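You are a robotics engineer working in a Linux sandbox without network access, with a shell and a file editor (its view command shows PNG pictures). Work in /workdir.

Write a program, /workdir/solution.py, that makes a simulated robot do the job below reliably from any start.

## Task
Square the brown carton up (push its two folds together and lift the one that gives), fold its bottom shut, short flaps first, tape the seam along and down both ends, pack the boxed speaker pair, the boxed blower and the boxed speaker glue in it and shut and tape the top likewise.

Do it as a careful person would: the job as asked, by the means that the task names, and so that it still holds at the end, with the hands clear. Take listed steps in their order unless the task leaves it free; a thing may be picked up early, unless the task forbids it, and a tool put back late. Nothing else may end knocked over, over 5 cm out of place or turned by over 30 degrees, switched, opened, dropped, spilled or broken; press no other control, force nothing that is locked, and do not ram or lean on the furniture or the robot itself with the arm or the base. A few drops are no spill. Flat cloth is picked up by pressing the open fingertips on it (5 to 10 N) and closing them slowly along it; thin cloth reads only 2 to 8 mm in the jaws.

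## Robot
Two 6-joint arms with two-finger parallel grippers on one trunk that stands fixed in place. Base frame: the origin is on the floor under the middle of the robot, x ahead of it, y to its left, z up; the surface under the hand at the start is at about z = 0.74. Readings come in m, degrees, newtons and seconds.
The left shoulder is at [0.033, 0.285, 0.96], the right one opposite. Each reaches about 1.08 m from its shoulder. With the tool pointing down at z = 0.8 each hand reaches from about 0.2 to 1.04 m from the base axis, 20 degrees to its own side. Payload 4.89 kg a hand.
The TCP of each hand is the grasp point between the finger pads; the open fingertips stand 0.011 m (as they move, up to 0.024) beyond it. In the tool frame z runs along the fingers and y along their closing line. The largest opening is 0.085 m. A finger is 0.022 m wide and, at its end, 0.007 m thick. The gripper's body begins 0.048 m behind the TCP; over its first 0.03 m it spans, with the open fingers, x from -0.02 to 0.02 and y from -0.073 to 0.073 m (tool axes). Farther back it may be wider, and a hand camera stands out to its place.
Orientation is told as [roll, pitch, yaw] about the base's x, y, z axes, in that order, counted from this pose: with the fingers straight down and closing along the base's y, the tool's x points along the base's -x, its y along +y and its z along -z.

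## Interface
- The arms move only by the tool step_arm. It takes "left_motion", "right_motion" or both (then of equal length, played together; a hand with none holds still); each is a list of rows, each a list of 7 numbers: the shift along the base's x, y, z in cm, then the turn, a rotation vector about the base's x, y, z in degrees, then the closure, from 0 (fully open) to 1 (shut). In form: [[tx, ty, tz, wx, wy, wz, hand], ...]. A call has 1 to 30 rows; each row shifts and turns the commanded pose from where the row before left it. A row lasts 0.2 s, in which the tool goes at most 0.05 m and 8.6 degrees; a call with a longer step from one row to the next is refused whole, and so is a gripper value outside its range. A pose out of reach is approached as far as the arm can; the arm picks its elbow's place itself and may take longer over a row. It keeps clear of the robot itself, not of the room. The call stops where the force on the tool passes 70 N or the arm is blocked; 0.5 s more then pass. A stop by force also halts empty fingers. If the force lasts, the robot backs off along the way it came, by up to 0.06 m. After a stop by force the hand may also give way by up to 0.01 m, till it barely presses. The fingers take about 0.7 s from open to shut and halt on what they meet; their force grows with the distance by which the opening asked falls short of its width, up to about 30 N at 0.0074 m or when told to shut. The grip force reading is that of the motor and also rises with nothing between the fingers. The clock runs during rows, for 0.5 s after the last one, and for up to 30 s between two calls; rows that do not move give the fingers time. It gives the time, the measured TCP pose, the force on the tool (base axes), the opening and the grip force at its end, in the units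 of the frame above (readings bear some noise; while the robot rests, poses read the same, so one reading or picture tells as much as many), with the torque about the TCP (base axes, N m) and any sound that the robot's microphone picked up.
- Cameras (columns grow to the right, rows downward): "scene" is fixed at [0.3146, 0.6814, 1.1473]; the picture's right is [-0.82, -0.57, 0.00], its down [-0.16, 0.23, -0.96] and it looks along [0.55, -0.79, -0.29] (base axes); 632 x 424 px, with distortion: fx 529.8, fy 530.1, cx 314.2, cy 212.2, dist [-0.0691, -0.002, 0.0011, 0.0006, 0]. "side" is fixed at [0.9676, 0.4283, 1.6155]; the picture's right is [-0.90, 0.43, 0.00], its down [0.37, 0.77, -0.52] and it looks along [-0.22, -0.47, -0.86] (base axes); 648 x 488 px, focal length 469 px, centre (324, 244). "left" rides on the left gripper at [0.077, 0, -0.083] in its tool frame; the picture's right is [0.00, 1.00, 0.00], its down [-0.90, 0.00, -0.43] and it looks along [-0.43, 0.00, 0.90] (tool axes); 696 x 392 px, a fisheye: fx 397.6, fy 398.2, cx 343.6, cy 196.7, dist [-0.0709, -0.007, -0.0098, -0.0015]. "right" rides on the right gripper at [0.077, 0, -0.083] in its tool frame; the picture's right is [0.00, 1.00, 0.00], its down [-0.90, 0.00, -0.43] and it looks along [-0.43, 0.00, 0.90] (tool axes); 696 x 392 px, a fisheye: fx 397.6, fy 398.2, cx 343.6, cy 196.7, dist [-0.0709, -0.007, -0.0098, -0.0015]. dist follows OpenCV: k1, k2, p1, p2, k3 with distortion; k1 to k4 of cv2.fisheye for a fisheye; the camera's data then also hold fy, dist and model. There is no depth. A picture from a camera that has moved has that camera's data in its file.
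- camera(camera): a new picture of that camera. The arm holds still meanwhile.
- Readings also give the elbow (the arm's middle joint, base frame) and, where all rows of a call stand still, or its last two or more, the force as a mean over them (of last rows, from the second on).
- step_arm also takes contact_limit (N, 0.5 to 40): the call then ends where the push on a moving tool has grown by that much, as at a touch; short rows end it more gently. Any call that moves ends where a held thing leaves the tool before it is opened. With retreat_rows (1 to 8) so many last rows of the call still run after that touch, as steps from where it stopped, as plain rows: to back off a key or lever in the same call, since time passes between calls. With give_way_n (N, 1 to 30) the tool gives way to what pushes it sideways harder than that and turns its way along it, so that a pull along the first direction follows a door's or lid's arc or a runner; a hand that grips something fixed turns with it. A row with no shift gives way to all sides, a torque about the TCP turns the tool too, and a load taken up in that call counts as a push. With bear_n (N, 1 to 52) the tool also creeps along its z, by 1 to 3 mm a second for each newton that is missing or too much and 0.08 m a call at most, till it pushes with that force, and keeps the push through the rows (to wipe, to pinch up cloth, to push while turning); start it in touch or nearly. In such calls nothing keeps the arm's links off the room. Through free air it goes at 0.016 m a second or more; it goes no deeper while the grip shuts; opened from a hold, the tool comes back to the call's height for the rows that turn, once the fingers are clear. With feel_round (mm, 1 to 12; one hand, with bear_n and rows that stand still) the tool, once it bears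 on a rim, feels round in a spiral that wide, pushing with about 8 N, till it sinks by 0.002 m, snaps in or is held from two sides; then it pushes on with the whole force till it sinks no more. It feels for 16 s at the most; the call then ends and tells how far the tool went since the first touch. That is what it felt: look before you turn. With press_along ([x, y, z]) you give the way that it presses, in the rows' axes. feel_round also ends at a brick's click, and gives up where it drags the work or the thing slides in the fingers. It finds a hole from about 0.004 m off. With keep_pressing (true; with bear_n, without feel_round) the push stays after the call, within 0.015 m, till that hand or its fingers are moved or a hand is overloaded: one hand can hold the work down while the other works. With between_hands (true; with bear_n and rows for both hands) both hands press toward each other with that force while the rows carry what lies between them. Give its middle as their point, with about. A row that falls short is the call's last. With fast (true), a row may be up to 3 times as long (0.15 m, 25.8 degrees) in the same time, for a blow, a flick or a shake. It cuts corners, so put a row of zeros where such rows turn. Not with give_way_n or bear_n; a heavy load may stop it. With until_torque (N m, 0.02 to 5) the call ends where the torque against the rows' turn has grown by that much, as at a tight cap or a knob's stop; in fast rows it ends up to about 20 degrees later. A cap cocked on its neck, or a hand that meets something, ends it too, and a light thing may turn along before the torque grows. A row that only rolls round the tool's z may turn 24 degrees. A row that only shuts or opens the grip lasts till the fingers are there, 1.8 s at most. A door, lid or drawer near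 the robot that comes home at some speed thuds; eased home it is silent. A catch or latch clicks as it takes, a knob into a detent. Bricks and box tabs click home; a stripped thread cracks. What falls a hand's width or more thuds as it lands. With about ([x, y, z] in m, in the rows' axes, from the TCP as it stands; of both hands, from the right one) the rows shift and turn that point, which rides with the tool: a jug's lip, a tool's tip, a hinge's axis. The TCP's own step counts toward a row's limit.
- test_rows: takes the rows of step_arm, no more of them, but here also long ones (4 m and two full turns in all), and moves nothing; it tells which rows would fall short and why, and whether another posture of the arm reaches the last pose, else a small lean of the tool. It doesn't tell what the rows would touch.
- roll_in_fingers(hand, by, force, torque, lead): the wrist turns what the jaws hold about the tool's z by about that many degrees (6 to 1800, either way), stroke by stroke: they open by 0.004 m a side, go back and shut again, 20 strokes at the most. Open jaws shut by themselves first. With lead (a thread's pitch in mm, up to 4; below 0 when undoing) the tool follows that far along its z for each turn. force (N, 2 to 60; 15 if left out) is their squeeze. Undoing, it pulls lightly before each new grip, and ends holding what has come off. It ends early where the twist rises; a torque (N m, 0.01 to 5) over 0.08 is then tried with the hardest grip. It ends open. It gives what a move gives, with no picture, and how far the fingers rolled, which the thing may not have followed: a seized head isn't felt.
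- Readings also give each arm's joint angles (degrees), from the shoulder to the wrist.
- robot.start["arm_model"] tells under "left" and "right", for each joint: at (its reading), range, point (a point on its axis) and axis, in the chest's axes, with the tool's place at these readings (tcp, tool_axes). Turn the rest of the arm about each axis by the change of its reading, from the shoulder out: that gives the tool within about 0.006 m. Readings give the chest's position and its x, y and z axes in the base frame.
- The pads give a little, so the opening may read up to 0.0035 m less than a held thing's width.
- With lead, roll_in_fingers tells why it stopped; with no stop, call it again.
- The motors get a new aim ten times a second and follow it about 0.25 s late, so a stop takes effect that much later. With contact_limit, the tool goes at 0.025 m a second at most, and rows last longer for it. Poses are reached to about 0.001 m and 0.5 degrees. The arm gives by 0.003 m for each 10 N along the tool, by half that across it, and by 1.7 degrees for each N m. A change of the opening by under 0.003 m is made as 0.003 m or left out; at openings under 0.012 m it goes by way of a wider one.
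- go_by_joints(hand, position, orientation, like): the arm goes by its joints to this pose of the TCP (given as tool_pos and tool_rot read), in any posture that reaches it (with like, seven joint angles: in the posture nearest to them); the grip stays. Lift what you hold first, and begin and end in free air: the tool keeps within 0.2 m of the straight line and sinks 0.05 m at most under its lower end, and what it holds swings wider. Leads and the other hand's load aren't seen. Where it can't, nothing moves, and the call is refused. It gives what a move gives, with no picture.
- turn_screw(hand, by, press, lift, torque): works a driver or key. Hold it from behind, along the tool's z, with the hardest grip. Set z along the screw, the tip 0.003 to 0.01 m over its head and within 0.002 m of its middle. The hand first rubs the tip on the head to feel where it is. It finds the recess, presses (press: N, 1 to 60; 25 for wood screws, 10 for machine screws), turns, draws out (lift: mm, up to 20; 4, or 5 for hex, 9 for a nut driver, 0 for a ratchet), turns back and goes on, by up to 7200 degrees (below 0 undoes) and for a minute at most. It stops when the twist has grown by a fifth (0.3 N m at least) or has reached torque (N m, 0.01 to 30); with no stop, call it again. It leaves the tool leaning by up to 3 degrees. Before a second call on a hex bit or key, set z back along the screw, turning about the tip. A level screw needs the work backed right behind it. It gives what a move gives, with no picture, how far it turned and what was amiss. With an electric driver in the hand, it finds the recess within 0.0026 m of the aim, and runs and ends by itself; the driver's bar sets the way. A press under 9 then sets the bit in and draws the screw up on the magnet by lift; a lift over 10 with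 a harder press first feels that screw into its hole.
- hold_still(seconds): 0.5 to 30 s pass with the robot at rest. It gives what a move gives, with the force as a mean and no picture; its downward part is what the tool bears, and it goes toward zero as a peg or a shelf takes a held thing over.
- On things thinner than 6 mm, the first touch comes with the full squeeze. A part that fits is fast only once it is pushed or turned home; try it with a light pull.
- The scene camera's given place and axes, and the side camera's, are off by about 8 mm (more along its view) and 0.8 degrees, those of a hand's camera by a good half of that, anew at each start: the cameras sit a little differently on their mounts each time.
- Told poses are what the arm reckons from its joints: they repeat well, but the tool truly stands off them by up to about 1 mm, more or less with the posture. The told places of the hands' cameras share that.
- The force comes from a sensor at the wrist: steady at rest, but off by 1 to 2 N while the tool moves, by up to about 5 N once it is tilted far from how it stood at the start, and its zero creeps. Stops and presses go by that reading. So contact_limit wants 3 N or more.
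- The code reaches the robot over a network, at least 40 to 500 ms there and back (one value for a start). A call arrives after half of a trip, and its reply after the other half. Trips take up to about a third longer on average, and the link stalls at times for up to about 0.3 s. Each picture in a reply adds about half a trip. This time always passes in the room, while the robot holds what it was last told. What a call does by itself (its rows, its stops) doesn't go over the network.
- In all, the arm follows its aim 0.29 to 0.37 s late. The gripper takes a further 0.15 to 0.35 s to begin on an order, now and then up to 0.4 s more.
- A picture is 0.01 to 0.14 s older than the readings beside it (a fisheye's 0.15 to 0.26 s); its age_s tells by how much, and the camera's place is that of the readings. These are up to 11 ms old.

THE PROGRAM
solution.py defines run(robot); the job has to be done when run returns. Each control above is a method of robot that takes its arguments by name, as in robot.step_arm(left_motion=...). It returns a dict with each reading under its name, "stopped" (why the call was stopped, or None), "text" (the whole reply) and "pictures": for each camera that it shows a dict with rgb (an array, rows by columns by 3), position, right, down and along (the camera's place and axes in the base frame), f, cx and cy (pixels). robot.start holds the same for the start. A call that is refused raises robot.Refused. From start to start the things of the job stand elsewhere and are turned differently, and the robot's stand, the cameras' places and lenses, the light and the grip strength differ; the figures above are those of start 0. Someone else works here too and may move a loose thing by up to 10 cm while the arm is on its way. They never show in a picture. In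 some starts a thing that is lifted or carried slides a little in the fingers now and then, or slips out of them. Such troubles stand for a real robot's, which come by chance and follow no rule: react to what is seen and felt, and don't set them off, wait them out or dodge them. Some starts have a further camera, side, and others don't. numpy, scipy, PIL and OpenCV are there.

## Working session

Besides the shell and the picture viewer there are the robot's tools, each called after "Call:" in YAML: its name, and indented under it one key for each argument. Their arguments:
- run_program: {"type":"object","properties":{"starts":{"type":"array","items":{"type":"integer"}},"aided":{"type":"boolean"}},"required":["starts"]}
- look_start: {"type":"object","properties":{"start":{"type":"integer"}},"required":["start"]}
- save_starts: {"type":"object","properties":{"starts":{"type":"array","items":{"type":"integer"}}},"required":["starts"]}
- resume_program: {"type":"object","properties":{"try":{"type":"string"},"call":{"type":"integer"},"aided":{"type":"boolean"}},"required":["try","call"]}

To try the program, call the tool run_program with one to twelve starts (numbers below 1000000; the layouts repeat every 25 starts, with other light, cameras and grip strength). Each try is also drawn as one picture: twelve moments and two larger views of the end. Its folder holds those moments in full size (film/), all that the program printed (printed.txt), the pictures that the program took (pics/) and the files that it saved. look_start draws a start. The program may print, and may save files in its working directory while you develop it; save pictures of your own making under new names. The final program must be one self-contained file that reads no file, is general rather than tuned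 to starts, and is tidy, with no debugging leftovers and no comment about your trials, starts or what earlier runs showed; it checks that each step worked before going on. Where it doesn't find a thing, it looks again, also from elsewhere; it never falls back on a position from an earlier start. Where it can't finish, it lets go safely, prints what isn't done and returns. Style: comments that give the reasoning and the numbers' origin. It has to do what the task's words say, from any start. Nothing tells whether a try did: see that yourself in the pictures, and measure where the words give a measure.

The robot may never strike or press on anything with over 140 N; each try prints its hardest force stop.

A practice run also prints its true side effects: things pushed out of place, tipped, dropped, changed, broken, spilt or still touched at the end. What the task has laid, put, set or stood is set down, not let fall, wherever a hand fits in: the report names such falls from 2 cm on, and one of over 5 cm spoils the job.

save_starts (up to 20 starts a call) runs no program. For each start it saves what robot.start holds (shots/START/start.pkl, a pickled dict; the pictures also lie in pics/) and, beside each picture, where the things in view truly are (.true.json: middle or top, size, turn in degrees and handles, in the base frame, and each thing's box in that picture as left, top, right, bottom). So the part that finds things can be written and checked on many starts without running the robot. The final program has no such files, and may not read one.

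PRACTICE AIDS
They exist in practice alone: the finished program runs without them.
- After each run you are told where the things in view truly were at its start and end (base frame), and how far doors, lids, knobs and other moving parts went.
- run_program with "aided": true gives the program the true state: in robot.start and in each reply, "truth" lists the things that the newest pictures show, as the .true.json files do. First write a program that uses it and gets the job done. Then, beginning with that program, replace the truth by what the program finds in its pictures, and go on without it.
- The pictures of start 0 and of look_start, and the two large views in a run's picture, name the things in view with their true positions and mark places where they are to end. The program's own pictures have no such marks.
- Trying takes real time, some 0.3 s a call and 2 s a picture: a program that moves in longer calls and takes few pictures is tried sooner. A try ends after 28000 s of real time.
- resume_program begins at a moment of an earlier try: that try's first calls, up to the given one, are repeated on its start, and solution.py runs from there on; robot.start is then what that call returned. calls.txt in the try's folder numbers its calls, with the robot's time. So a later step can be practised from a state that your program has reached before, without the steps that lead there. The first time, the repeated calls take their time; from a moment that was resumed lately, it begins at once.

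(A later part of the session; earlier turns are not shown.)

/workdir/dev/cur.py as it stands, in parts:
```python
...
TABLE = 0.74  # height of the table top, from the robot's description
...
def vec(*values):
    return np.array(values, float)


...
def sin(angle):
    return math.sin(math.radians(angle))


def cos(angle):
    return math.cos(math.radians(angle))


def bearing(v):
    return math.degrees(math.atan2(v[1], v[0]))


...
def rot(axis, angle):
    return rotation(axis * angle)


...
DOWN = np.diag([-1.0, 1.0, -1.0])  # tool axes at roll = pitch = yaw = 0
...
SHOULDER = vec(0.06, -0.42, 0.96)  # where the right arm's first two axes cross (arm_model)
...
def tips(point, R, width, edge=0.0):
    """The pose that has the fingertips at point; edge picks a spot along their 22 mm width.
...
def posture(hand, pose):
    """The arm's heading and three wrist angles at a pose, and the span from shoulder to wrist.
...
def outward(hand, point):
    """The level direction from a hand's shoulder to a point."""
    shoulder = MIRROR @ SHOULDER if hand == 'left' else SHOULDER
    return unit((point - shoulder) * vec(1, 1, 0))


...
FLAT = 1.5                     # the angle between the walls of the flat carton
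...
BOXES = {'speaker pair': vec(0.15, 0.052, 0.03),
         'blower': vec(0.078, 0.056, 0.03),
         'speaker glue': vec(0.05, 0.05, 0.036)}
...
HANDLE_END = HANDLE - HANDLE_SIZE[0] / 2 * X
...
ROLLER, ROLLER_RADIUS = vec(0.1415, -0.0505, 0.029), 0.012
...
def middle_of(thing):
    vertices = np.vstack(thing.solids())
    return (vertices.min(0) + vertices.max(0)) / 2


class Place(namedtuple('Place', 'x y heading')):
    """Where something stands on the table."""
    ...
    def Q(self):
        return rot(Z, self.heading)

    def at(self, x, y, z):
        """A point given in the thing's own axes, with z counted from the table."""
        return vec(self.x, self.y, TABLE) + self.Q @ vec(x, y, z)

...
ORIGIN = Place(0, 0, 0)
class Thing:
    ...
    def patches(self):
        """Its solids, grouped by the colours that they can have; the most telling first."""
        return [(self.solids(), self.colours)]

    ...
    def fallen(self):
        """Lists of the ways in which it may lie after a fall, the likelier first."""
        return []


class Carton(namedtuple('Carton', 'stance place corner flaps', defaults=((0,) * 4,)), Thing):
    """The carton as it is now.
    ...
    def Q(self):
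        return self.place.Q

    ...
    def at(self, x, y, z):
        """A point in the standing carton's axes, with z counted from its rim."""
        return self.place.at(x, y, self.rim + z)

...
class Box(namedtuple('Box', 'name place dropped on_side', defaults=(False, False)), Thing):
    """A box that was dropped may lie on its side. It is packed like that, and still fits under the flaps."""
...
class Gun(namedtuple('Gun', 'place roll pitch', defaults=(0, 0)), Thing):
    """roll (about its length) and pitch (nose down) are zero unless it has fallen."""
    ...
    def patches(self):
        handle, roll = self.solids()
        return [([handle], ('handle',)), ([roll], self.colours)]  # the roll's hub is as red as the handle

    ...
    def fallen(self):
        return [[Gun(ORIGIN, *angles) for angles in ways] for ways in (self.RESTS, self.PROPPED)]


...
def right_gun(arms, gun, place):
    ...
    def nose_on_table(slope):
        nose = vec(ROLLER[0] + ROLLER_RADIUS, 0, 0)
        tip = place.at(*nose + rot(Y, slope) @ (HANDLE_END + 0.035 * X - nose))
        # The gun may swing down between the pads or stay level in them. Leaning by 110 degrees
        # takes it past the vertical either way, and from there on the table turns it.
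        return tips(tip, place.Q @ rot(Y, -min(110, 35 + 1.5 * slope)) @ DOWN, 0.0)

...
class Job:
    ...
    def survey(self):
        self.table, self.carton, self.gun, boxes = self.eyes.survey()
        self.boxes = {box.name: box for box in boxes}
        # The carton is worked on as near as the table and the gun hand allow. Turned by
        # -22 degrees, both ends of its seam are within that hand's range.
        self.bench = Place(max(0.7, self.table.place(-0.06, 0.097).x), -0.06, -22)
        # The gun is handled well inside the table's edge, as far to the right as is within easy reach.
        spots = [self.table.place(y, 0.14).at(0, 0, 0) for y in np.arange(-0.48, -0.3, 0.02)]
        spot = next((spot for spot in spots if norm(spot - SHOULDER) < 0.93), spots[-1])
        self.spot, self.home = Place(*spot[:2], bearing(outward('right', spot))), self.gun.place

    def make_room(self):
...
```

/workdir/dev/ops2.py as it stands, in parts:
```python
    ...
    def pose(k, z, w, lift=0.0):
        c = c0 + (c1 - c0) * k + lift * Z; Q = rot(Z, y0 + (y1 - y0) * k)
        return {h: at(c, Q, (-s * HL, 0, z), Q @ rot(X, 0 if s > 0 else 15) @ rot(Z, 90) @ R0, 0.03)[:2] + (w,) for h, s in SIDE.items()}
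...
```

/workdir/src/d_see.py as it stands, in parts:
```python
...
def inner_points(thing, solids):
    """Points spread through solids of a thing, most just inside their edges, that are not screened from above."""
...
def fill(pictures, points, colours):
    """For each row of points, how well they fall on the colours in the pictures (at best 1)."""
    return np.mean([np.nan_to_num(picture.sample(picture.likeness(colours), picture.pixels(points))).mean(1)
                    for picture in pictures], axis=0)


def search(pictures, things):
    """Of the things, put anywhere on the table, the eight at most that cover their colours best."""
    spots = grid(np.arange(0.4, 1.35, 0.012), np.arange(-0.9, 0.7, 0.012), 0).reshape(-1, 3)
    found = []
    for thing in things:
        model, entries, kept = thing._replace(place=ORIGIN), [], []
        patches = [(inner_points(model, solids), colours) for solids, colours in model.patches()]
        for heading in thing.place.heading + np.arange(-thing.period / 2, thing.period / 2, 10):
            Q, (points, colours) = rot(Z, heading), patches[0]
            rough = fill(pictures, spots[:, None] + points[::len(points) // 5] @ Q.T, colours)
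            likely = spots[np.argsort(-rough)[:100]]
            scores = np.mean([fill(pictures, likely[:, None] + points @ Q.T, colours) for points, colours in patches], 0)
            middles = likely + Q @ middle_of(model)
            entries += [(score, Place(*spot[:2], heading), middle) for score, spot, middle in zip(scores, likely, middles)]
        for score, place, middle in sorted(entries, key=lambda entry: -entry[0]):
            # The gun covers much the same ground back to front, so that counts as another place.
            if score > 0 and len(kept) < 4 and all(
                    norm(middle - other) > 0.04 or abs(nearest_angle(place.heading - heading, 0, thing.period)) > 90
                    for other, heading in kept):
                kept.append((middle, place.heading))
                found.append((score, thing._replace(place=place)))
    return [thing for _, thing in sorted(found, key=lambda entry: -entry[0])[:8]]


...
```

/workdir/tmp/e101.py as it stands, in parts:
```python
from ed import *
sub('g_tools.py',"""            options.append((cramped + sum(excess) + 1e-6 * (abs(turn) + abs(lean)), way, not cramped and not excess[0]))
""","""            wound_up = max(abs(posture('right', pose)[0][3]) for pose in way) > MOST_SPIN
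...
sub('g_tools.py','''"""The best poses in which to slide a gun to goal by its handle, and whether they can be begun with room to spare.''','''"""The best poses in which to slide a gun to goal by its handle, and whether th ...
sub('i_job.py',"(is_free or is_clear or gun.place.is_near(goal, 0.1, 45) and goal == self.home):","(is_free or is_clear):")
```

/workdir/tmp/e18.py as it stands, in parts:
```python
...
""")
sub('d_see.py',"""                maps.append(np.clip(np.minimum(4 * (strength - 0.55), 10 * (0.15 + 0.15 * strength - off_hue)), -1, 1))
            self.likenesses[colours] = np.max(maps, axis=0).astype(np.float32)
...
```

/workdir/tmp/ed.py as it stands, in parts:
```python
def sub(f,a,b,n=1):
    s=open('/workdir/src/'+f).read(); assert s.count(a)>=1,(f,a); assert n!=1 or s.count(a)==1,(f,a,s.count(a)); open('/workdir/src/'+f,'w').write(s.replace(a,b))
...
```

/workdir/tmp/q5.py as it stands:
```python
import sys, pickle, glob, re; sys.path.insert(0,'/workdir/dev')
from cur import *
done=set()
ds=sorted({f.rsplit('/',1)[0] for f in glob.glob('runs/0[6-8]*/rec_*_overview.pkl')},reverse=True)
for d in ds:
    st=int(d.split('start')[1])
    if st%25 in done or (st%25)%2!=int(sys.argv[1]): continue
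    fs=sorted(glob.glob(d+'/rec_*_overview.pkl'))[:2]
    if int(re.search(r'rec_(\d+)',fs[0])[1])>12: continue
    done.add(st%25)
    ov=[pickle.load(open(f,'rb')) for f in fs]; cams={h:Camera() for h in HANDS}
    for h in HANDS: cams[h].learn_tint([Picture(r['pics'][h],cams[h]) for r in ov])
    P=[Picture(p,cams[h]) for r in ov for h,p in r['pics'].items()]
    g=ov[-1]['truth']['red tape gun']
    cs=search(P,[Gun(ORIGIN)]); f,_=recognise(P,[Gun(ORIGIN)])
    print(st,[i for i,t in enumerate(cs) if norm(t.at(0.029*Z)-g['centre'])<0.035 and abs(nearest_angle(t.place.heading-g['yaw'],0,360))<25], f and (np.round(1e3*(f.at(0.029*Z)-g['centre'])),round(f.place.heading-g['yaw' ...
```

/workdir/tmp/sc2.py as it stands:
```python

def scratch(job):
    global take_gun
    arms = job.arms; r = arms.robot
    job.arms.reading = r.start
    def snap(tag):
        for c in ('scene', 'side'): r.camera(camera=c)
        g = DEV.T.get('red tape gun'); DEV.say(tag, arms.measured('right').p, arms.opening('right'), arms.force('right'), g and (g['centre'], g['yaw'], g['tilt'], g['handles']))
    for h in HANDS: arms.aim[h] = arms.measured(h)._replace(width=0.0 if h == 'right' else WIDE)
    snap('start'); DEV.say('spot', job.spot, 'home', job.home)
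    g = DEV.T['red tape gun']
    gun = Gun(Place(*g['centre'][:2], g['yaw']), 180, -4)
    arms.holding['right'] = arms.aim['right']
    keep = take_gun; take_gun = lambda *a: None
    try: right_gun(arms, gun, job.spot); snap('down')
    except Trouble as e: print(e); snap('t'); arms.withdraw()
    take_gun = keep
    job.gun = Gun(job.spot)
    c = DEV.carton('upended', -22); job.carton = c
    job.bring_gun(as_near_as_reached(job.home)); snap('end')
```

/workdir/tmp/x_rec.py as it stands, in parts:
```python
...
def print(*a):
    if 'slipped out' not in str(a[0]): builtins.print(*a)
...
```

```bash
cd /workdir && cat > tmp/q1.py <<'E'
import sys; sys.path.insert(0,'/workdir/dev')
from cur import *
def q5(pose):
    (h,pitch,_,_),L=posture('right',pose)
    ahead=rot(Z,h)[:,0]; link=ahead*cos(pitch)-Z*sin(pitch)
    f=pose.p-0.242*pose.R[:,2]-SHOULDER-0.1*link
    a,b=0.425,0.392
    q4=180-math.degrees(math.acos((a*a+b*b-L*L)/(2*a*b))); q2=90-bearing((f@ahead,f[2]))-math.degrees(math.acos((a*a+L*L-b*b)/(2*a*L)))
    return round(q2+q4-pitch), round(q4), round(f[2]+0.96,2), round(L,2)
for x in (0.71,0.78,0.85,0.95):
  place=Place(x,-0.48,bearing(outward('right',vec(x,-0.48,0))))
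  for name,prof in (('old',lambda s:min(110,35+1.5*s)),('new',lambda s:min(110,35+1.1*s))):
    def nose_on_table(slope):
        nose = vec(ROLLER[0] + ROLLER_RADIUS, 0, 0)
        tip = place.at(*nose + rot(Y, slope) @ (HANDLE_END + 0.035 * X - nose))
        return tips(tip, place.Q @ rot(Y, -prof(slope)) @ DOWN, 0.0)
    print(x,name,[q5(nose_on_table(s)) for s in (75,70,65,60,50,30,0)])
E
python tmp/q1.py
```

```text
0.71 old [(266, 96, np.float64(0.82), 0.55), (269, 100, np.float64(0.82), 0.53), (273, 103, np.float64(0.81), 0.51), (276, 107, np.float64(0.8), 0.49), (284, 112, np.float64(0.78), 0.46), (265, 137, np.float64(0.85), 0.3), (205, 141, np.float64(0.93), 0.28)]
0.71 new [(266, 96, np.float64(0.82), 0.55), (269, 100, np.float64(0.82), 0.53), (269, 106, np.float64(0.83), 0.49), (267, 113, np.float64(0.84), 0.45), (262, 125, np.float64(0.87), 0.38), (243, 141, np.float64(0.91), 0.28), (205, 141, np.float64(0.93), 0.28)]
0.78 old [(256, 82, np.float64(0.82), 0.62), (260, 86, np.float64(0.82), 0.6), (263, 90, np.float64(0.81), 0.58), (267, 94, np.float64(0.8), 0.56), (274, 100, np.float64(0.78), 0.52), (255, 126, np.float64(0.85), 0.37), (197, 129, np.float64(0.93), 0.35)]
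0.78 new [(256, 82, np.float64(0.82), 0.62), (260, 86, np.float64(0.82), 0.6), (260, 93, np.float64(0.83), 0.56), (258, 101, np.float64(0.84), 0.52), (252, 113, np.float64(0.87), 0.45), (234, 129, np.float64(0.91), 0.35), (197, 129, np.float64(0.93), 0.35)]
0.85 old [(246, 65, np.float64(0.82), 0.69), (250, 71, np.float64(0.82), 0.67), (254, 76, np.float64(0.81), 0.65), (257, 80, np.float64(0.8), 0.63), (264, 87, np.float64(0.78), 0.59), (245, 115, np.float64(0.85), 0.44), (190, 118, np.float64(0.93), 0.42)]
0.85 new [(246, 65, np.float64(0.82), 0.69), (250, 71, np.float64(0.82), 0.67), (251, 79, np.float64(0.83), 0.63), (249, 87, np.float64(0.84), 0.59), (244, 101, np.float64(0.87), 0.52), (227, 117, np.float64(0.91), 0.43), (190, 118, np.float64(0.93), 0.42)]
0.95 old [(226, 30, np.float64(0.82), 0.79), (232, 41, np.float64(0.82), 0.77), (237, 49, np.float64(0.81), 0.74), (242, 55, np.float64(0.8), 0.72), (250, 65, np.float64(0.78), 0.69), (233, 97, np.float64(0.85), 0.54), (180, 100, np.float64(0.93), 0.53)]
0.95 new [(226, 30, np.float64(0.82), 0.79), (232, 41, np.float64(0.82), 0.77), (235, 53, np.float64(0.83), 0.73), (235, 64, np.float64(0.84), 0.69), (231, 81, np.float64(0.87), 0.62), (216, 100, np.float64(0.91), 0.53), (180, 100, np.float64(0.93), 0.53)]
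```

```bash
cd /workdir/tmp && python - <<'E'
from ed import *
sub('g_tools.py', """        # takes it past the vertical either way, and from there on the table turns it.
        return tips(tip, place.Q @ rot(Y, -min(110, 35 + 1.5 * slope)) @ DOWN, 0.0)""",
"""        # takes it past the vertical either way, and from there on the table turns it. The lean
        # must ease off as the hand comes nearer, or the fifth joint would reach its stop.
        return tips(tip, place.Q @ rot(Y, -min(110, 35 + 1.1 * slope)) @ DOWN, 0.0)""")
sub('i_job.py', """        # The gun is handled well inside the table's edge, as far to the right as is within easy reach.
        spots = [self.table.place(y, 0.14).at(0, 0, 0) for y in np.arange(-0.48, -0.3, 0.02)]
""", """        # The gun is handled well inside the table's edge, as far to the right as is within easy reach.
        # Nearer than 0.74 the wrist could not lean back far enough to turn it over.
        spots = [self.table.place(y, 0.14) for y in np.arange(-0.48, -0.3, 0.02)]
        spots = [vec(max(0.74, spot.x), spot.y, TABLE) for spot in spots]
""")
sub('d_see.py', """            scores = np.mean([fill(pictures, likely[:, None] + points @ Q.T, colours) for points, colours in patches], 0)
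            middles = likely + Q @ middle_of(model)
            entries += [(score, Place(*spot[:2], heading), middle) for score, spot, middle in zip(scores, likely, middles)]
""", """            scores = [fill(pictures, likely[:, None] + points @ Q.T, colours) for points, colours in patches]
            entries += [(score, Place(*spot[:2], heading), spot + Q @ centre)
                        for score, spot in zip(np.mean(scores, axis=0), likely)]
""")
sub('d_see.py', """        patches = [(inner_points(model, solids), colours) for solids, colours in model.patches()]
""", """        patches = [(inner_points(model, solids), colours) for solids, colours in model.patches()]
        centre = middle_of(model)
""")
E
cd /workdir; sed -n '/^def inner_points/,/^class Fit/p' src/d_see.py; cat src/[a-y]_*.py > dev/cur.py; awk 'length>120' dev/cur.py; sed -i "s/    g=ov\[-1\]\['truth'\]\['red tape gun'\]/    g=ov[-1]['truth'].get('red tape gun')\n    if not g: continue/" tmp/q5.py; python tmp/q5.py 0; sed -i 's/    job.gun = Gun(job.spot)/    job.gun = Gun(job.spot)/' tmp/sc2.py; python src/build.py 87:116 6 -x /workdir/tmp/sc2.py
```

```text
def inner_points(thing, solids):
    """Points spread through solids of a thing, most just inside their edges, that are not screened from above."""
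    points = np.vstack([blend((solid[:, None] + solid).reshape(-1, 3) / 2, solid.mean(0), 0.08)
                        for solid in (s[::1 if len(s) == 8 else 5] for s in solids)])
    cell = np.ptp(points, axis=0).max() / 12
    points = points[np.unique((points / cell).round(), axis=0, return_index=True)[1]]
    for screen in thing.screens(points.mean(0) + Z):
        polygon = screen[:, :2].astype(np.float32)
        points = points[[cv2.pointPolygonTest(polygon, tuple(point[:2]), True) < -0.008 for point in points]]
    return points


def fill(pictures, points, colours):
    """For each row of points, how well they fall on the colours in the pictures (at best 1)."""
    return np.mean([np.nan_to_num(picture.sample(picture.likeness(colours), picture.pixels(points))).mean(1)
                    for picture in pictures], axis=0)


def search(pictures, things):
    """Of the things, put anywhere on the table, the eight at most that cover their colours best."""
    spots = grid(np.arange(0.4, 1.35, 0.012), np.arange(-0.9, 0.7, 0.012), 0).reshape(-1, 3)
    found = []
    for thing in things:
        model, entries, kept = thing._replace(place=ORIGIN), [], []
        patches = [(inner_points(model, solids), colours) for solids, colours in model.patches()]
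        centre = middle_of(model)
        for heading in thing.place.heading + np.arange(-thing.period / 2, thing.period / 2, 10):
            Q, (points, colours) = rot(Z, heading), patches[0]
            rough = fill(pictures, spots[:, None] + points[::len(points) // 5] @ Q.T, colours)
            likely = spots[np.argsort(-rough)[:100]]
            scores = [fill(pictures, likely[:, None] + points @ Q.T, colours) for points, colours in patches]
            entries += [(score, Place(*spot[:2], heading), spot + Q @ centre)
                        for score, spot in zip(np.mean(scores, axis=0), likely)]
        for score, place, middle in sorted(entries, key=lambda entry: -entry[0]):
            # The gun covers much the same ground back to front, so that counts as another place.
            if score > 0 and len(kept) < 4 and all(
                    norm(middle - other) > 0.04 or abs(nearest_angle(place.heading - heading, 0, thing.period)) > 90
                    for other, heading in kept):
                kept.append((middle, place.heading))
                found.append((score, thing._replace(place=place)))
    return [thing for _, thing in sorted(found, key=lambda entry: -entry[0])[:8]]


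class Fit(namedtuple('Fit', 'thing match points')):
116 [0] (array([ 3., -2.,  0.]), 1)
112 [0] (array([-4.,  6.,  0.]), 1)
75 [0] (array([ 8., -1.,  0.]), 1)
60 [0] (array([-2., -2.,  0.]), -2)
93 [0] (array([ 5., -8.,  0.]), 1)
83 [0] (array([ 1., -2.,  0.]), 0)
77 [0] (array([1., 5., 0.]), 0)
74 [0] (array([-1.,  2.,  0.]), -1)
70 [0] (array([-1., -4.,  0.]), -1)
56 [0] None
54 [0] (array([5., 3., 0.]), 0)
47 [0] (array([-6.,  1.,  0.]), 1)
39 [0] (array([-2.,  2.,  0.]), 0)
resume 087_start116 186
```

Call:
resume_program:
  try: "084_start116"
  call: 293
  aided: true

```text
start 116: the program ran to its end; ended at 691 s after 35 calls; force stops 0; side effects: none; picture: runs/089_start116/film.png
truly, at the start (base frame, m): brown carton middle [0.837, -0.169, 0.742], turned -71.0 degrees; boxed speaker pair middle [0.901, 0.224, 0.755], turned -165.0 degrees; brown carton inside top [0.795, -0.183, 0.818], turned -71.0 degrees; boxed blower middle [0.92, 0.055, 0.755], turned 114.0 degrees; boxed speaker glue middle [0.721, 0.075, 0.758], turned -150.0 degrees; brown carton back bottom flap middle [0.802, -0.34, 0.751], turned to 0.0 degrees (shut 90.0, open 0.0); brown carton front bottom flap middle [0.753, -0.198, 0.742], turned to 0.0 degrees (shut 90.0, open 0.0); brown carton left bottom flap middle [0.745, -0.163, 0.748], turned to 0.0 degrees (shut 90.0, open 0.0); brown carton back wall middle [0.886, -0.311, 0.751], turned to 178.0 degrees (shut 90.0, open 0.0); red tape gun middle [0.848, -0.556, 0.769], turned 10.0 degrees; brown carton left wall middle [0.826, -0.136, 0.748], turned to 2.0 degrees (shut 90.0, open 0.0)
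truly, at the end (base frame, m): brown carton middle [0.694, -0.125, 0.866], turned -18.0 degrees; boxed speaker pair middle [0.901, 0.224, 0.755], turned -165.0 degrees; brown carton inside top [0.718, -0.052, 0.911], turned -18.0 degrees; boxed blower middle [0.762, 0.196, 0.755], turned 114.0 degrees; boxed speaker glue middle [0.703, 0.29, 0.758], turned -150.0 degrees; brown carton back bottom flap middle [0.738, -0.01, 0.94], turned to 52.8 degrees (shut 90.0, open 0.0); red tape gun middle [0.847, -0.554, 0.769], turned 11.0 degrees; brown carton left bottom flap middle [0.65, -0.032, 0.912], turned to 92.3 degrees (shut 90.0, open 0.0); brown carton back wall middle [0.747, 0.019, 0.866], turned to 92.5 degrees (shut 90.0, open 0.0); brown carton front bottom flap middle [0.704, -0.096, 0.94], turned to 53.1 degrees (shut 90.0, open 0.0); brown carton left wall middle [0.615, -0.018, 0.866], turned to 87.5 degrees (shut 90.0, open 0.0); brown carton right bottom flap middle [0.792, -0.074, 0.914], turned to 88.8 degrees (shut 90.0, open 0.0); brown carton back top flap middle [0.747, 0.019, 0.778], turned to 1.4 degrees (shut 90.0, open 0.0); brown carton left top flap middle [0.615, -0.018, 0.782], turned to 0.0 degrees (shut 90.0, open 0.0); brown carton right wall middle [0.828, -0.087, 0.866], turned to 87.5 degrees (shut 90.0, open 0.0)
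truly, parts that move: brown carton back bottom flap turns from 90 (shut) to 0 (open) degrees: 0 at the start, 0 to 52.8 on the way, 52.8 at the end; brown carton front bottom flap turns from 90 (shut) to 0 (open) degrees: 0 at the start, 0 to 53.1 on the way, 53.1 at the end; brown carton left bottom flap turns from 90 (shut) to 0 (open) degrees: 0 at the start, 0 to 92.3 on the way, 92.3 at the end; brown carton back wall turns from 90 (shut) to 0 (open) degrees: 178 at the start, 92.5 to 178 on the way, 92.5 at the end; brown carton left wall turns from 90 (shut) to 0 (open) degrees: 2 at the start, 2 to 87.5 on the way, 87.5 at the end; brown carton right bottom flap turns from 90 (shut) to 0 (open) degrees: 88.8 at the start, 88.8 to 88.8 on the way, 88.8 at the end; brown carton back top flap turns from 90 (shut) to 0 (open) degrees: 1.4 at the start, 1.4 to 1.4 on the way, 1.4 at the end; brown carton left top flap turns from 90 (shut) to 0 (open) degrees: 0 at the start, 0 to 0 on the way, 0 at the end
[188] start (0.906 -0.561 0.808) 0.022 (-0.700 0.600 -4.4) ((0.872 -0.450 0.793) 116.0 178 ((0.897 -0.542 0.790)))
[188] spot (0.780 -0.480 -4.8) home (0.848 -0.555 10.7)
[198] down (0.625 -0.484 0.957) 0.035 (1.100 2.7 -0.200) ((0.777 -0.481 0.769) -5.0 0 ((0.682 -0.489 0.769)))
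[221] end (0.744 -0.535 1.032) 0.085 (-0.800 1.000 0.200) ((0.847 -0.554 0.769) 11.0 0 ((0.759 -0.589 0.769)))
```

```bash
cd /workdir; python tmp/q5.py 1; python - <<'E'
import sys; sys.path.insert(0,'dev')
from cur import *
n=[[len(inner_points(t,s)) for s,_ in t.patches()] for ways in Gun(ORIGIN).fallen() for t in ways]
print(np.min(n,0),np.max(n,0))
print([[len(inner_points(t,s)) for s,_ in t.patches()] for t in [Carton('lying',ORIGIN,FLAT),Carton('upended',ORIGIN,90),*[Box(n,ORIGIN) for n in BOXES]]])
E
cat src/[a-y]_*.py > solution.py; cp solution.py dev/final_v2.py; awk 'length>120' solution.py; grep -n -i -E "truth|DEV|pickle" solution.py | head
```

```text
115 [0] (array([ 9., -0.,  0.]), 1)
84 [0] (array([-2.,  1.,  0.]), 0)
86 [0] (array([5., 6., 0.]), 0)
80 [0] (array([ 3., -8.,  0.]), 0)
53 [0] (array([-2.,  3.,  0.]), 0)
73 [0] (array([1., 6., 0.]), 0)
63 [0] (array([ 2., -2.,  0.]), 0)
57 [0] (array([-1., -0.,  0.]), 0)
51 [0] (array([ 3., -1.,  0.]), 1)
[16  8] [27 53]
[[75], [102], [27], [27], [27]]
```

Call:
run_program:
  starts: [122,123,124,125,126,127,128,129,130,131]

```text
start 122: the program ran to its end; ended at 1057 s after 561 calls; force stops 0; side effects: none; picture: runs/090_start122/film.png
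truly, at the start (base frame, m): brown carton middle [0.845, -0.125, 0.742], turned -90.0 degrees; boxed speaker pair middle [0.694, 0.143, 0.755], turned -72.0 degrees; brown carton inside top [0.8, -0.125, 0.818], turned -90.0 degrees; boxed blower middle [1.044, 0.07, 0.755], turned -53.0 degrees; boxed speaker glue middle [0.785, 0.039, 0.758], turned 177.0 degrees; brown carton back bottom flap middle [0.756, -0.275, 0.751], turned to 0.0 degrees (shut 90.0, open 0.0); brown carton right bottom flap middle [0.76, -0.31, 0.744], turned to -0.0 degrees (shut 90.0, open 0.0); brown carton front bottom flap middle [0.756, -0.125, 0.742], turned to 0.0 degrees (shut 90.0, open 0.0); brown carton left bottom flap middle [0.76, -0.09, 0.748], turned to 0.0 degrees (shut 90.0, open 0.0); brown carton back wall middle [0.845, -0.275, 0.751], turned to 178.0 degrees (shut 90.0, open 0.0); brown carton right wall middle [0.845, -0.31, 0.744], turned to 2.0 degrees (shut 90.0, open 0.0); brown carton left wall middle [0.845, -0.09, 0.748], turned to 2.0 degrees (shut 90.0, open 0.0); brown carton back top flap middle [0.934, -0.275, 0.751], turned to 0.0 degrees (shut 90.0, open 0.0); brown carton right top flap middle [0.93, -0.31, 0.744], turned to -0.0 degrees (shut 90.0, open 0.0); brown carton front top flap middle [0.934, -0.125, 0.742], turned to 0.0 degrees (shut 90.0, open 0.0)
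truly, at the end (base frame, m): brown carton middle [0.717, -0.137, 0.792], turned 156.0 degrees; boxed speaker pair middle [0.762, -0.074, 0.762], turned -24.0 degrees; brown carton inside top [0.748, -0.067, 0.748], turned 156.0 degrees; boxed blower middle [0.749, -0.067, 0.792], turned -24.0 degrees; boxed speaker glue middle [0.811, -0.096, 0.795], turned 156.0 degrees; brown carton right top flap middle [0.678, -0.035, 0.839], turned to 90.0 degrees (shut 90.0, open 0.0); brown carton right wall middle [0.643, -0.021, 0.792], turned to 87.5 degrees (shut 90.0, open 0.0); brown carton back top flap middle [0.758, -0.029, 0.843], turned to 90.3 degrees (shut 90.0, open 0.0); brown carton front top flap middle [0.732, -0.103, 0.843], turned to 90.1 degrees (shut 90.0, open 0.0); brown carton back wall middle [0.773, 0.006, 0.792], turned to 92.5 degrees (shut 90.0, open 0.0); brown carton right bottom flap middle [0.678, -0.035, 0.745], turned to 89.7 degrees (shut 90.0, open 0.0); brown carton left top flap middle [0.812, -0.097, 0.839], turned to 90.0 degrees (shut 90.0, open 0.0); brown carton back bottom flap middle [0.758, -0.029, 0.742], turned to 90.0 degrees (shut 90.0, open 0.0); brown carton front bottom flap middle [0.732, -0.103, 0.742], turned to 90.0 degrees (shut 90.0, open 0.0); brown carton left wall middle [0.847, -0.111, 0.792], turned to 87.5 degrees (shut 90.0, open 0.0); brown carton left bottom flap middle [0.812, -0.097, 0.745], turned to 89.7 degrees (shut 90.0, open 0.0)
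truly, parts that move: brown carton back bottom flap turns from 90 (shut) to 0 (open) degrees: 0 at the start, -0.9 to 90.5 on the way, 90 at the end; brown carton right bottom flap turns from 90 (shut) to 0 (open) degrees: -0 at the start, -0 to 99.2 on the way, 89.7 at the end; brown carton front bottom flap turns from 90 (shut) to 0 (open) degrees: 0 at the start, -1.5 to 90.3 on the way, 90 at the end; brown carton left bottom flap turns from 90 (shut) to 0 (open) degrees: 0 at the start, -0.2 to 163 on the way, 89.7 at the end; brown carton back wall turns from 90 (shut) to 0 (open) degrees: 178 at the start, 45 to 178 on the way, 92.5 at the end; brown carton right wall turns from 90 (shut) to 0 (open) degrees: 2 at the start, 2 to 135 on the way, 87.5 at the end; brown carton left wall turns from 90 (shut) to 0 (open) degrees: 2 at the start, 2 to 135 on the way, 87.5 at the end; brown carton back top flap turns from 90 (shut) to 0 (open) degrees: 0 at the start, 0 to 90.3 on the way, 90.3 at the end

start 123: the program ran to its end; ended at 1193 s after 698 calls; force stops 0; side effects: none; picture: runs/090_start123/film.png
truly, at the start (base frame, m): brown carton middle [0.725, -0.198, 0.742], turned -76.0 degrees; boxed speaker pair middle [0.915, 0.051, 0.755], turned 85.0 degrees; brown carton inside top [0.682, -0.209, 0.818], turned -76.0 degrees; boxed blower middle [0.669, 0.159, 0.755], turned -84.0 degrees; boxed speaker glue middle [0.723, 0.014, 0.758], turned 145.0 degrees; brown carton back bottom flap middle [0.675, -0.365, 0.751], turned to 0.0 degrees (shut 90.0, open 0.0); brown carton right bottom flap middle [0.687, -0.398, 0.744], turned to -0.0 degrees (shut 90.0, open 0.0); brown carton back wall middle [0.761, -0.344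, 0.751], turned to 178.0 degrees (shut 90.0, open 0.0); brown carton right wall middle [0.77, -0.378, 0.744], turned to 2.0 degrees (shut 90.0, open 0.0); brown carton front bottom flap middle [0.639, -0.22, 0.742], turned to 0.0 degrees (shut 90.0, open 0.0); brown carton left bottom flap middle [0.634, -0.185, 0.748], turned to 0.0 degrees (shut 90.0, open 0.0); brown carton left wall middle [0.717, -0.164, 0.748], turned to 2.0 degrees (shut 90.0, open 0.0); brown carton back top flap middle [0.848, -0.323, 0.751], turned to 0.0 degrees (shut 90.0, open 0.0); red tape gun middle [0.851, -0.531, 0.769], turned 27.0 degrees; brown carton front top flap middle [0.812, -0.177, 0.742], turned to 0.0 degrees (shut 90.0, open 0.0); brown carton left top flap middle [0.799, -0.144, 0.748], turned to 0.0 degrees (shut 90.0, open 0.0)
truly, at the end (base frame, m): brown carton middle [0.672, -0.138, 0.792], turned 157.0 degrees; boxed speaker pair middle [0.716, -0.074, 0.762], turned 157.0 degrees; brown carton inside top [0.702, -0.067, 0.748], turned 157.0 degrees; boxed blower middle [0.703, -0.067, 0.792], turned -23.0 degrees; boxed speaker glue middle [0.769, -0.094, 0.795], turned 158.0 degrees; brown carton right top flap middle [0.631, -0.036, 0.838], turned to 91.1 degrees (shut 90.0, open 0.0); brown carton back top flap middle [0.711, -0.029, 0.843], turned to 90.3 degrees (shut 90.0, open 0.0); brown carton right wall middle [0.596, -0.023, 0.792], turned to 87.5 degrees (shut 90.0, open 0.0); brown carton front top flap middle [0.687, -0.103, 0.843], turned to 90.1 degrees (shut 90.0, open 0.0); brown carton back wall middle [0.726, 0.006, 0.792], turned to 92.5 degrees (shut 90.0, open 0.0); brown carton right bottom flap middle [0.631, -0.036, 0.745], turned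 to 89.7 degrees (shut 90.0, open 0.0); brown carton left top flap middle [0.766, -0.096, 0.839], turned to 90.0 degrees (shut 90.0, open 0.0); brown carton back bottom flap middle [0.711, -0.029, 0.742], turned to 90.0 degrees (shut 90.0, open 0.0); brown carton front bottom flap middle [0.687, -0.103, 0.742], turned to 90.0 degrees (shut 90.0, open 0.0); brown carton left wall middle [0.802, -0.109, 0.792], turned to 87.5 degrees (shut 90.0, open 0.0); brown carton left bottom flap middle [0.766, -0.096, 0.745], turned to 89.7 degrees (shut 90.0, open 0.0)
truly, parts that move: brown carton back bottom flap turns from 90 (shut) to 0 (open) degrees: 0 at the start, -0.7 to 90.5 on the way, 90 at the end; brown carton right bottom flap turns from 90 (shut) to 0 (open) degrees: -0 at the start, -0.2 to 97.8 on the way, 89.7 at the end; brown carton back wall turns from 90 (shut) to 0 (open) degrees: 178 at the start, 45 to 178 on the way, 92.5 at the end; brown carton right wall turns from 90 (shut) to 0 (open) degrees: 2 at the start, 2 to 135 on the way, 87.5 at the end; brown carton front bottom flap turns from 90 (shut) to 0 (open) degrees: 0 at the start, -1.5 to 90.3 on the way, 90 at the end; brown carton left bottom flap turns from 90 (shut) to 0 (open) degrees: 0 at the start, 0 to 166.9 on the way, 89.7 at the end; brown carton left wall turns from 90 (shut) to 0 (open) degrees: 2 at the start, 2 to 135 on the way, 87.5 at the end; brown carton back top flap turns from 90 (shut) to 0 (open) degrees: 0 at the start, 0 to 90.4 on the way, 90.3 at the end
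No tape yet on the seam and the near end
Trouble: a finger came down on something at the speaker pair

start 124: the program ran to its end; ended at 1109 s after 633 calls; force stops 0; side effects: none; picture: runs/090_start124/film.png
truly, at the start (base frame, m): brown carton middle [0.704, -0.16, 0.742], turned -90.0 degrees; boxed speaker pair middle [0.946, -0.048, 0.755], turned -102.0 degrees; brown carton inside top [0.659, -0.16, 0.818], turned -90.0 degrees; boxed blower middle [0.713, 0.082, 0.755], turned -160.0 degrees; boxed speaker glue middle [0.812, 0.091, 0.758], turned -96.0 degrees; brown carton right bottom flap middle [0.619, -0.345, 0.744], turned to -0.0 degrees (shut 90.0, open 0.0); brown carton back wall middle [0.704, -0.31, 0.751], turned to 178.0 degrees (shut 90.0, open 0.0); brown carton back bottom flap middle [0.615, -0.31, 0.751], turned to 0.0 degrees (shut 90.0, open 0.0); brown carton back top flap middle [0.793, -0.31, 0.751], turned to 0.0 degrees (shut 90.0, open 0.0); red tape gun middle [0.818, -0.589, 0.769], turned 13.0 degrees; brown carton front bottom flap middle [0.615, -0.16, 0.742], turned to 0.0 degrees (shut 90.0, open 0.0); brown carton front top flap middle [0.793, -0.16, 0.742], turned to 0.0 degrees (shut 90.0, open 0.0); brown carton left wall middle [0.704, -0.125, 0.748], turned to 2.0 degrees (shut 90.0, open 0.0); brown carton left bottom flap middle [0.619, -0.125, 0.748], turned to 0.0 degrees (shut 90.0, open 0.0); brown carton left top flap middle [0.789, -0.125, 0.748], turned to 0.0 degrees (shut 90.0, open 0.0)
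truly, at the end (base frame, m): brown carton middle [0.674, -0.138, 0.792], turned 157.0 degrees; boxed speaker pair middle [0.716, -0.073, 0.762], turned -23.0 degrees; brown carton inside top [0.704, -0.068, 0.748], turned 157.0 degrees; boxed blower middle [0.706, -0.069, 0.792], turned 157.0 degrees; boxed speaker glue middle [0.771, -0.095, 0.795], turned -112.0 degrees; brown carton right top flap middle [0.634, -0.036, 0.839], turned to 90.9 degrees (shut 90.0, open 0.0); brown carton right wall middle [0.598, -0.022, 0.792], turned to 87.5 degrees (shut 90.0, open 0.0); brown carton back top flap middle [0.713, -0.03, 0.843], turned to 90.3 degrees (shut 90.0, open 0.0); brown carton front top flap middle [0.689, -0.103, 0.843], turned to 90.2 degrees (shut 90.0, open 0.0); brown carton back wall middle [0.729, 0.005, 0.792], turned to 92.5 degrees (shut 90.0, open 0.0); brown carton left top flap middle [0.768, -0.097, 0.839], turned to 90.0 degrees (shut 90.0, open 0.0); brown carton back bottom flap middle [0.713, -0.03, 0.742], turned to 90.0 degrees (shut 90.0, open 0.0); brown carton front bottom flap middle [0.689, -0.103, 0.742], turned to 90.0 degrees (shut 90.0, open 0.0); brown carton left wall middle [0.804, -0.111, 0.792], turned to 87.5 degrees (shut 90.0, open 0.0); brown carton left bottom flap middle [0.768, -0.097, 0.745], turned to 89.7 degrees (shut 90.0, open 0.0)
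truly, parts that move: brown carton right bottom flap turns from 90 (shut) to 0 (open) degrees: -0 at the start, -0 to 100.2 on the way, 89.7 at the end; brown carton back wall turns from 90 (shut) to 0 (open) degrees: 178 at the start, 45 to 178 on the way, 92.5 at the end; brown carton back bottom flap turns from 90 (shut) to 0 (open) degrees: 0 at the start, -1.1 to 90.3 on the way, 90 at the end; brown carton back top flap turns from 90 (shut) to 0 (open) degrees: 0 at the start, 0 to 90.4 on the way, 90.3 at the end; brown carton front bottom flap turns from 90 (shut) to 0 (open) degrees: 0 at the start, -1.5 to 90.3 on the way, 90 at the end; brown carton front top flap turns from 90 (shut) to 0 (open) degrees: 0 at the start, 0 to 90.3 on the way, 90.2 at the end; brown carton left wall turns from 90 (shut) to 0 (open) degrees: 2 at the start, 2 to 135 on the way, 87.5 at the end; brown carton left bottom flap turns from 90 (shut) to 0 (open) degrees: 0 at the start, 0 to 163.4 on the way, 89.7 at the end
Trouble: what the right hand held has slipped out
No tape yet on the seam and the near end and the far end

start 125: the program ran to its end; ended at 1028 s after 537 calls; force stops 0; side effects: none; picture: runs/090_start125/film.png
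truly, at the start (base frame, m): brown carton middle [0.784, -0.113, 0.742], turned -94.0 degrees; boxed speaker pair middle [0.91, 0.213, 0.755], turned -120.0 degrees; brown carton inside top [0.739, -0.11, 0.818], turned -94.0 degrees; boxed blower middle [0.737, 0.059, 0.755], turned 18.0 degrees; boxed speaker glue middle [0.832, 0.089, 0.758], turned -99.0 degrees; brown carton back bottom flap middle [0.686, -0.257, 0.751], turned to 0.0 degrees (shut 90.0, open 0.0); brown carton right bottom flap middle [0.688, -0.292, 0.744], turned to -0.0 degrees (shut 90.0, open 0.0); brown carton back wall middle [0.775, -0.262, 0.751], turned to 178.0 degrees (shut 90.0, open 0.0); brown carton left bottom flap middle [0.701, -0.072, 0.748], turned to 0.0 degrees (shut 90.0, open 0.0); brown carton front bottom flap middle [0.695, -0.107, 0.742], turned to 0.0 degrees (shut 90.0, open 0.0); brown carton back top flap middle [0.863, -0.268, 0.751], turned to 0.0 degrees (shut 90.0, open 0.0); brown carton left wall middle [0.786, -0.078, 0.748], turned to 2.0 degrees (shut 90.0, open 0.0)
truly, at the end (base frame, m): brown carton middle [0.697, -0.134, 0.792], turned 157.0 degrees; boxed speaker pair middle [0.742, -0.07, 0.762], turned 158.0 degrees; brown carton inside top [0.726, -0.064, 0.748], turned 157.0 degrees; boxed blower middle [0.727, -0.064, 0.792], turned -23.0 degrees; boxed speaker glue middle [0.791, -0.09, 0.795], turned -113.0 degrees; brown carton right top flap middle [0.656, -0.033, 0.839], turned to 90.0 degrees (shut 90.0, open 0.0); brown carton right wall middle [0.62, -0.019, 0.792], turned to 87.5 degrees (shut 90.0, open 0.0); brown carton back top flap middle [0.735, -0.025, 0.843], turned to 90.3 degrees (shut 90.0, open 0.0); brown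 carton front top flap middle [0.711, -0.099, 0.843], turned to 90.1 degrees (shut 90.0, open 0.0); brown carton back wall middle [0.75, 0.01, 0.792], turned to 92.5 degrees (shut 90.0, open 0.0); brown carton left top flap middle [0.791, -0.092, 0.839], turned to 90.0 degrees (shut 90.0, open 0.0); brown carton back bottom flap middle [0.735, -0.025, 0.742], turned to 90.0 degrees (shut 90.0, open 0.0); brown carton front bottom flap middle [0.711, -0.099, 0.742], turned to 90.0 degrees (shut 90.0, open 0.0); brown carton left wall middle [0.827, -0.105, 0.792], turned to 87.5 degrees (shut 90.0, open 0.0); brown carton left bottom flap middle [0.791, -0.092, 0.745], turned to 89.7 degrees (shut 90.0, open 0.0)
truly, parts that move: brown carton back bottom flap turns from 90 (shut) to 0 (open) degrees: 0 at the start, -1.5 to 90.3 on the way, 90 at the end; brown carton right bottom flap turns from 90 (shut) to 0 (open) degrees: -0 at the start, -0 to 96.2 on the way, 89.7 at the end; brown carton back wall turns from 90 (shut) to 0 (open) degrees: 178 at the start, 45 to 178 on the way, 92.5 at the end; brown carton left bottom flap turns from 90 (shut) to 0 (open) degrees: 0 at the start, 0 to 162.6 on the way, 89.7 at the end; brown carton front bottom flap turns from 90 (shut) to 0 (open) degrees: 0 at the start, -1.5 to 90.3 on the way, 90 at the end; brown carton back top flap turns from 90 (shut) to 0 (open) degrees: 0 at the start, 0 to 90.3 on the way, 90.3 at the end; brown carton left wall turns from 90 (shut) to 0 (open) degrees: 2 at the start, 2 to 135 on the way, 87.5 at the end; brown carton left top flap turns from 90 (shut) to 0 (open) degrees: 0 at the start, 0 to 97.3 on the way, 90 at the end

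start 126: the program ran to its end; ended at 1364 s after 712 calls; force stops 0; side effects: none; picture: runs/090_start126/film.png
truly, at the start (base frame, m): brown carton middle [0.825, -0.181, 0.742], turned -98.0 degrees; boxed speaker pair middle [1.012, 0.18, 0.755], turned -15.0 degrees; brown carton inside top [0.781, -0.175, 0.818], turned -98.0 degrees; boxed blower middle [0.847, 0.049, 0.755], turned 53.0 degrees; boxed speaker glue middle [0.97, -0.025, 0.758], turned 63.0 degrees; brown carton back bottom flap middle [0.717, -0.317, 0.751], turned to 0.0 degrees (shut 90.0, open 0.0); brown carton front bottom flap middle [0.737, -0.169, 0.742], turned to 0.0 degrees (shut 90.0, open 0.0); brown carton right bottom flap middle [0.716, -0.353, 0.744], turned to -0.0 degrees (shut 90.0, open 0.0); brown carton left bottom flap middle [0.746, -0.135, 0.748], turned to 0.0 degrees (shut 90.0, open 0.0)
truly, at the end (base frame, m): brown carton middle [0.753, -0.138, 0.792], turned 157.0 degrees; boxed speaker pair middle [0.798, -0.073, 0.762], turned -22.0 degrees; brown carton inside top [0.782, -0.067, 0.748], turned 157.0 degrees; boxed blower middle [0.781, -0.064, 0.792], turned -23.0 degrees; boxed speaker glue middle [0.847, -0.094, 0.795], turned 68.0 degrees; brown carton right top flap middle [0.712, -0.036, 0.839], turned to 90.0 degrees (shut 90.0, open 0.0); brown carton right wall middle [0.676, -0.023, 0.792], turned to 87.5 degrees (shut 90.0, open 0.0); brown carton back top flap middle [0.791, -0.029, 0.843], turned to 90.3 degrees (shut 90.0, open 0.0); brown carton front top flap middle [0.767, -0.103, 0.843], turned to 90.2 degrees (shut 90.0, open 0.0); brown carton back wall middle [0.806, 0.006, 0.792], turned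 to 92.5 degrees (shut 90.0, open 0.0); brown carton right bottom flap middle [0.712, -0.036, 0.745], turned to 89.7 degrees (shut 90.0, open 0.0); brown carton left top flap middle [0.847, -0.096, 0.839], turned to 90.0 degrees (shut 90.0, open 0.0); brown carton back bottom flap middle [0.791, -0.029, 0.742], turned to 90.0 degrees (shut 90.0, open 0.0); brown carton front bottom flap middle [0.767, -0.103, 0.742], turned to 90.0 degrees (shut 90.0, open 0.0); brown carton left wall middle [0.883, -0.109, 0.792], turned to 87.5 degrees (shut 90.0, open 0.0); brown carton left bottom flap middle [0.847, -0.096, 0.745], turned to 89.7 degrees (shut 90.0, open 0.0)
truly, parts that move: brown carton back bottom flap turns from 90 (shut) to 0 (open) degrees: 0 at the start, 0 to 90.3 on the way, 90 at the end; brown carton front bottom flap turns from 90 (shut) to 0 (open) degrees: 0 at the start, 0 to 90.3 on the way, 90 at the end; brown carton right bottom flap turns from 90 (shut) to 0 (open) degrees: -0 at the start, -0 to 100.6 on the way, 89.7 at the end; brown carton left bottom flap turns from 90 (shut) to 0 (open) degrees: 0 at the start, 0 to 161.5 on the way, 89.7 at the end; brown carton right wall turns from 90 (shut) to 0 (open) degrees: 2 at the start, 2 to 135 on the way, 87.5 at the end; brown carton back wall turns from 90 (shut) to 0 (open) degrees: 178 at the start, 45 to 178 on the way, 92.5 at the end; brown carton right top flap turns from 90 (shut) to 0 (open) degrees: -0 at the start, -0 to 163 on the way, 90 at the end; brown carton back top flap turns from 90 (shut) to 0 (open) degrees: 0 at the start, 0 to 90.3 on the way, 90.3 at the end
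Trouble: the tape has parted too soon
No tape yet on the seam and the near end
Trouble: what the left hand held has slipped out
Trouble: what the right hand held has slipped out
No tape yet on the seam and the near end and the far end

start 127: the program ran to its end; ended at 1138 s after 559 calls; force stops 0; side effects: none; picture: runs/090_start127/film.png
truly, at the start (base frame, m): brown carton middle [0.795, -0.145, 0.742], turned -98.0 degrees; boxed speaker pair middle [0.913, 0.156, 0.755], turned -106.0 degrees; brown carton inside top [0.751, -0.138, 0.818], turned -98.0 degrees; boxed blower middle [0.92, 0.013, 0.755], turned -94.0 degrees; boxed speaker glue middle [0.774, 0.155, 0.758], turned -168.0 degrees; brown carton back bottom flap middle [0.686, -0.28, 0.751], turned to 0.0 degrees (shut 90.0, open 0.0); brown carton right bottom flap middle [0.685, -0.315, 0.744], turned to -0.0 degrees (shut 90.0, open 0.0); brown carton front bottom flap middle [0.708, -0.132, 0.742], turned to 0.0 degrees (shut 90.0, open 0.0); brown carton left bottom flap middle [0.716, -0.098, 0.748], turned to 0.0 degrees (shut 90.0, open 0.0); brown carton back wall middle [0.774, -0.293, 0.751], turned to 178.0 degrees (shut 90.0, open 0.0); brown carton right wall middle [0.769, -0.328, 0.744], turned to 2.0 degrees (shut 90.0, open 0.0); brown carton left wall middle [0.8, -0.11, 0.748], turned to 2.0 degrees (shut 90.0, open 0.0); brown carton back top flap middle [0.862, -0.306, 0.751], turned to 0.0 degrees (shut 90.0, open 0.0); brown carton right top flap middle [0.853, -0.34, 0.744], turned to -0.0 degrees (shut 90.0, open 0.0); brown carton front top flap middle [0.883, -0.157, 0.742], turned to 0.0 degrees (shut 90.0, open 0.0); brown carton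 left top flap middle [0.885, -0.122, 0.748], turned to 0.0 degrees (shut 90.0, open 0.0)
truly, at the end (base frame, m): brown carton middle [0.727, -0.142, 0.792], turned 157.0 degrees; boxed speaker pair middle [0.771, -0.077, 0.762], turned -23.0 degrees; brown carton inside top [0.757, -0.071, 0.748], turned 157.0 degrees; boxed blower middle [0.757, -0.072, 0.792], turned -23.0 degrees; boxed speaker glue middle [0.821, -0.1, 0.795], turned 157.0 degrees; brown carton right top flap middle [0.687, -0.04, 0.838], turned to 92.0 degrees (shut 90.0, open 0.0); brown carton right wall middle [0.651, -0.026, 0.792], turned to 87.4 degrees (shut 90.0, open 0.0); brown carton back top flap middle [0.766, -0.033, 0.843], turned to 90.3 degrees (shut 90.0, open 0.0); brown carton front top flap middle [0.742, -0.107, 0.843], turned to 90.1 degrees (shut 90.0, open 0.0); brown carton back wall middle [0.781, 0.002, 0.792], turned to 92.6 degrees (shut 90.0, open 0.0); brown carton left top flap middle [0.821, -0.1, 0.839], turned to 90.0 degrees (shut 90.0, open 0.0); brown carton back bottom flap middle [0.766, -0.033, 0.742], turned to 90.0 degrees (shut 90.0, open 0.0); brown carton front bottom flap middle [0.742, -0.107, 0.742], turned to 90.0 degrees (shut 90.0, open 0.0); brown carton left wall middle [0.857, -0.113, 0.792], turned to 87.4 degrees (shut 90.0, open 0.0); brown carton left bottom flap middle [0.821, -0.1, 0.745], turned to 89.7 degrees (shut 90.0, open 0.0)
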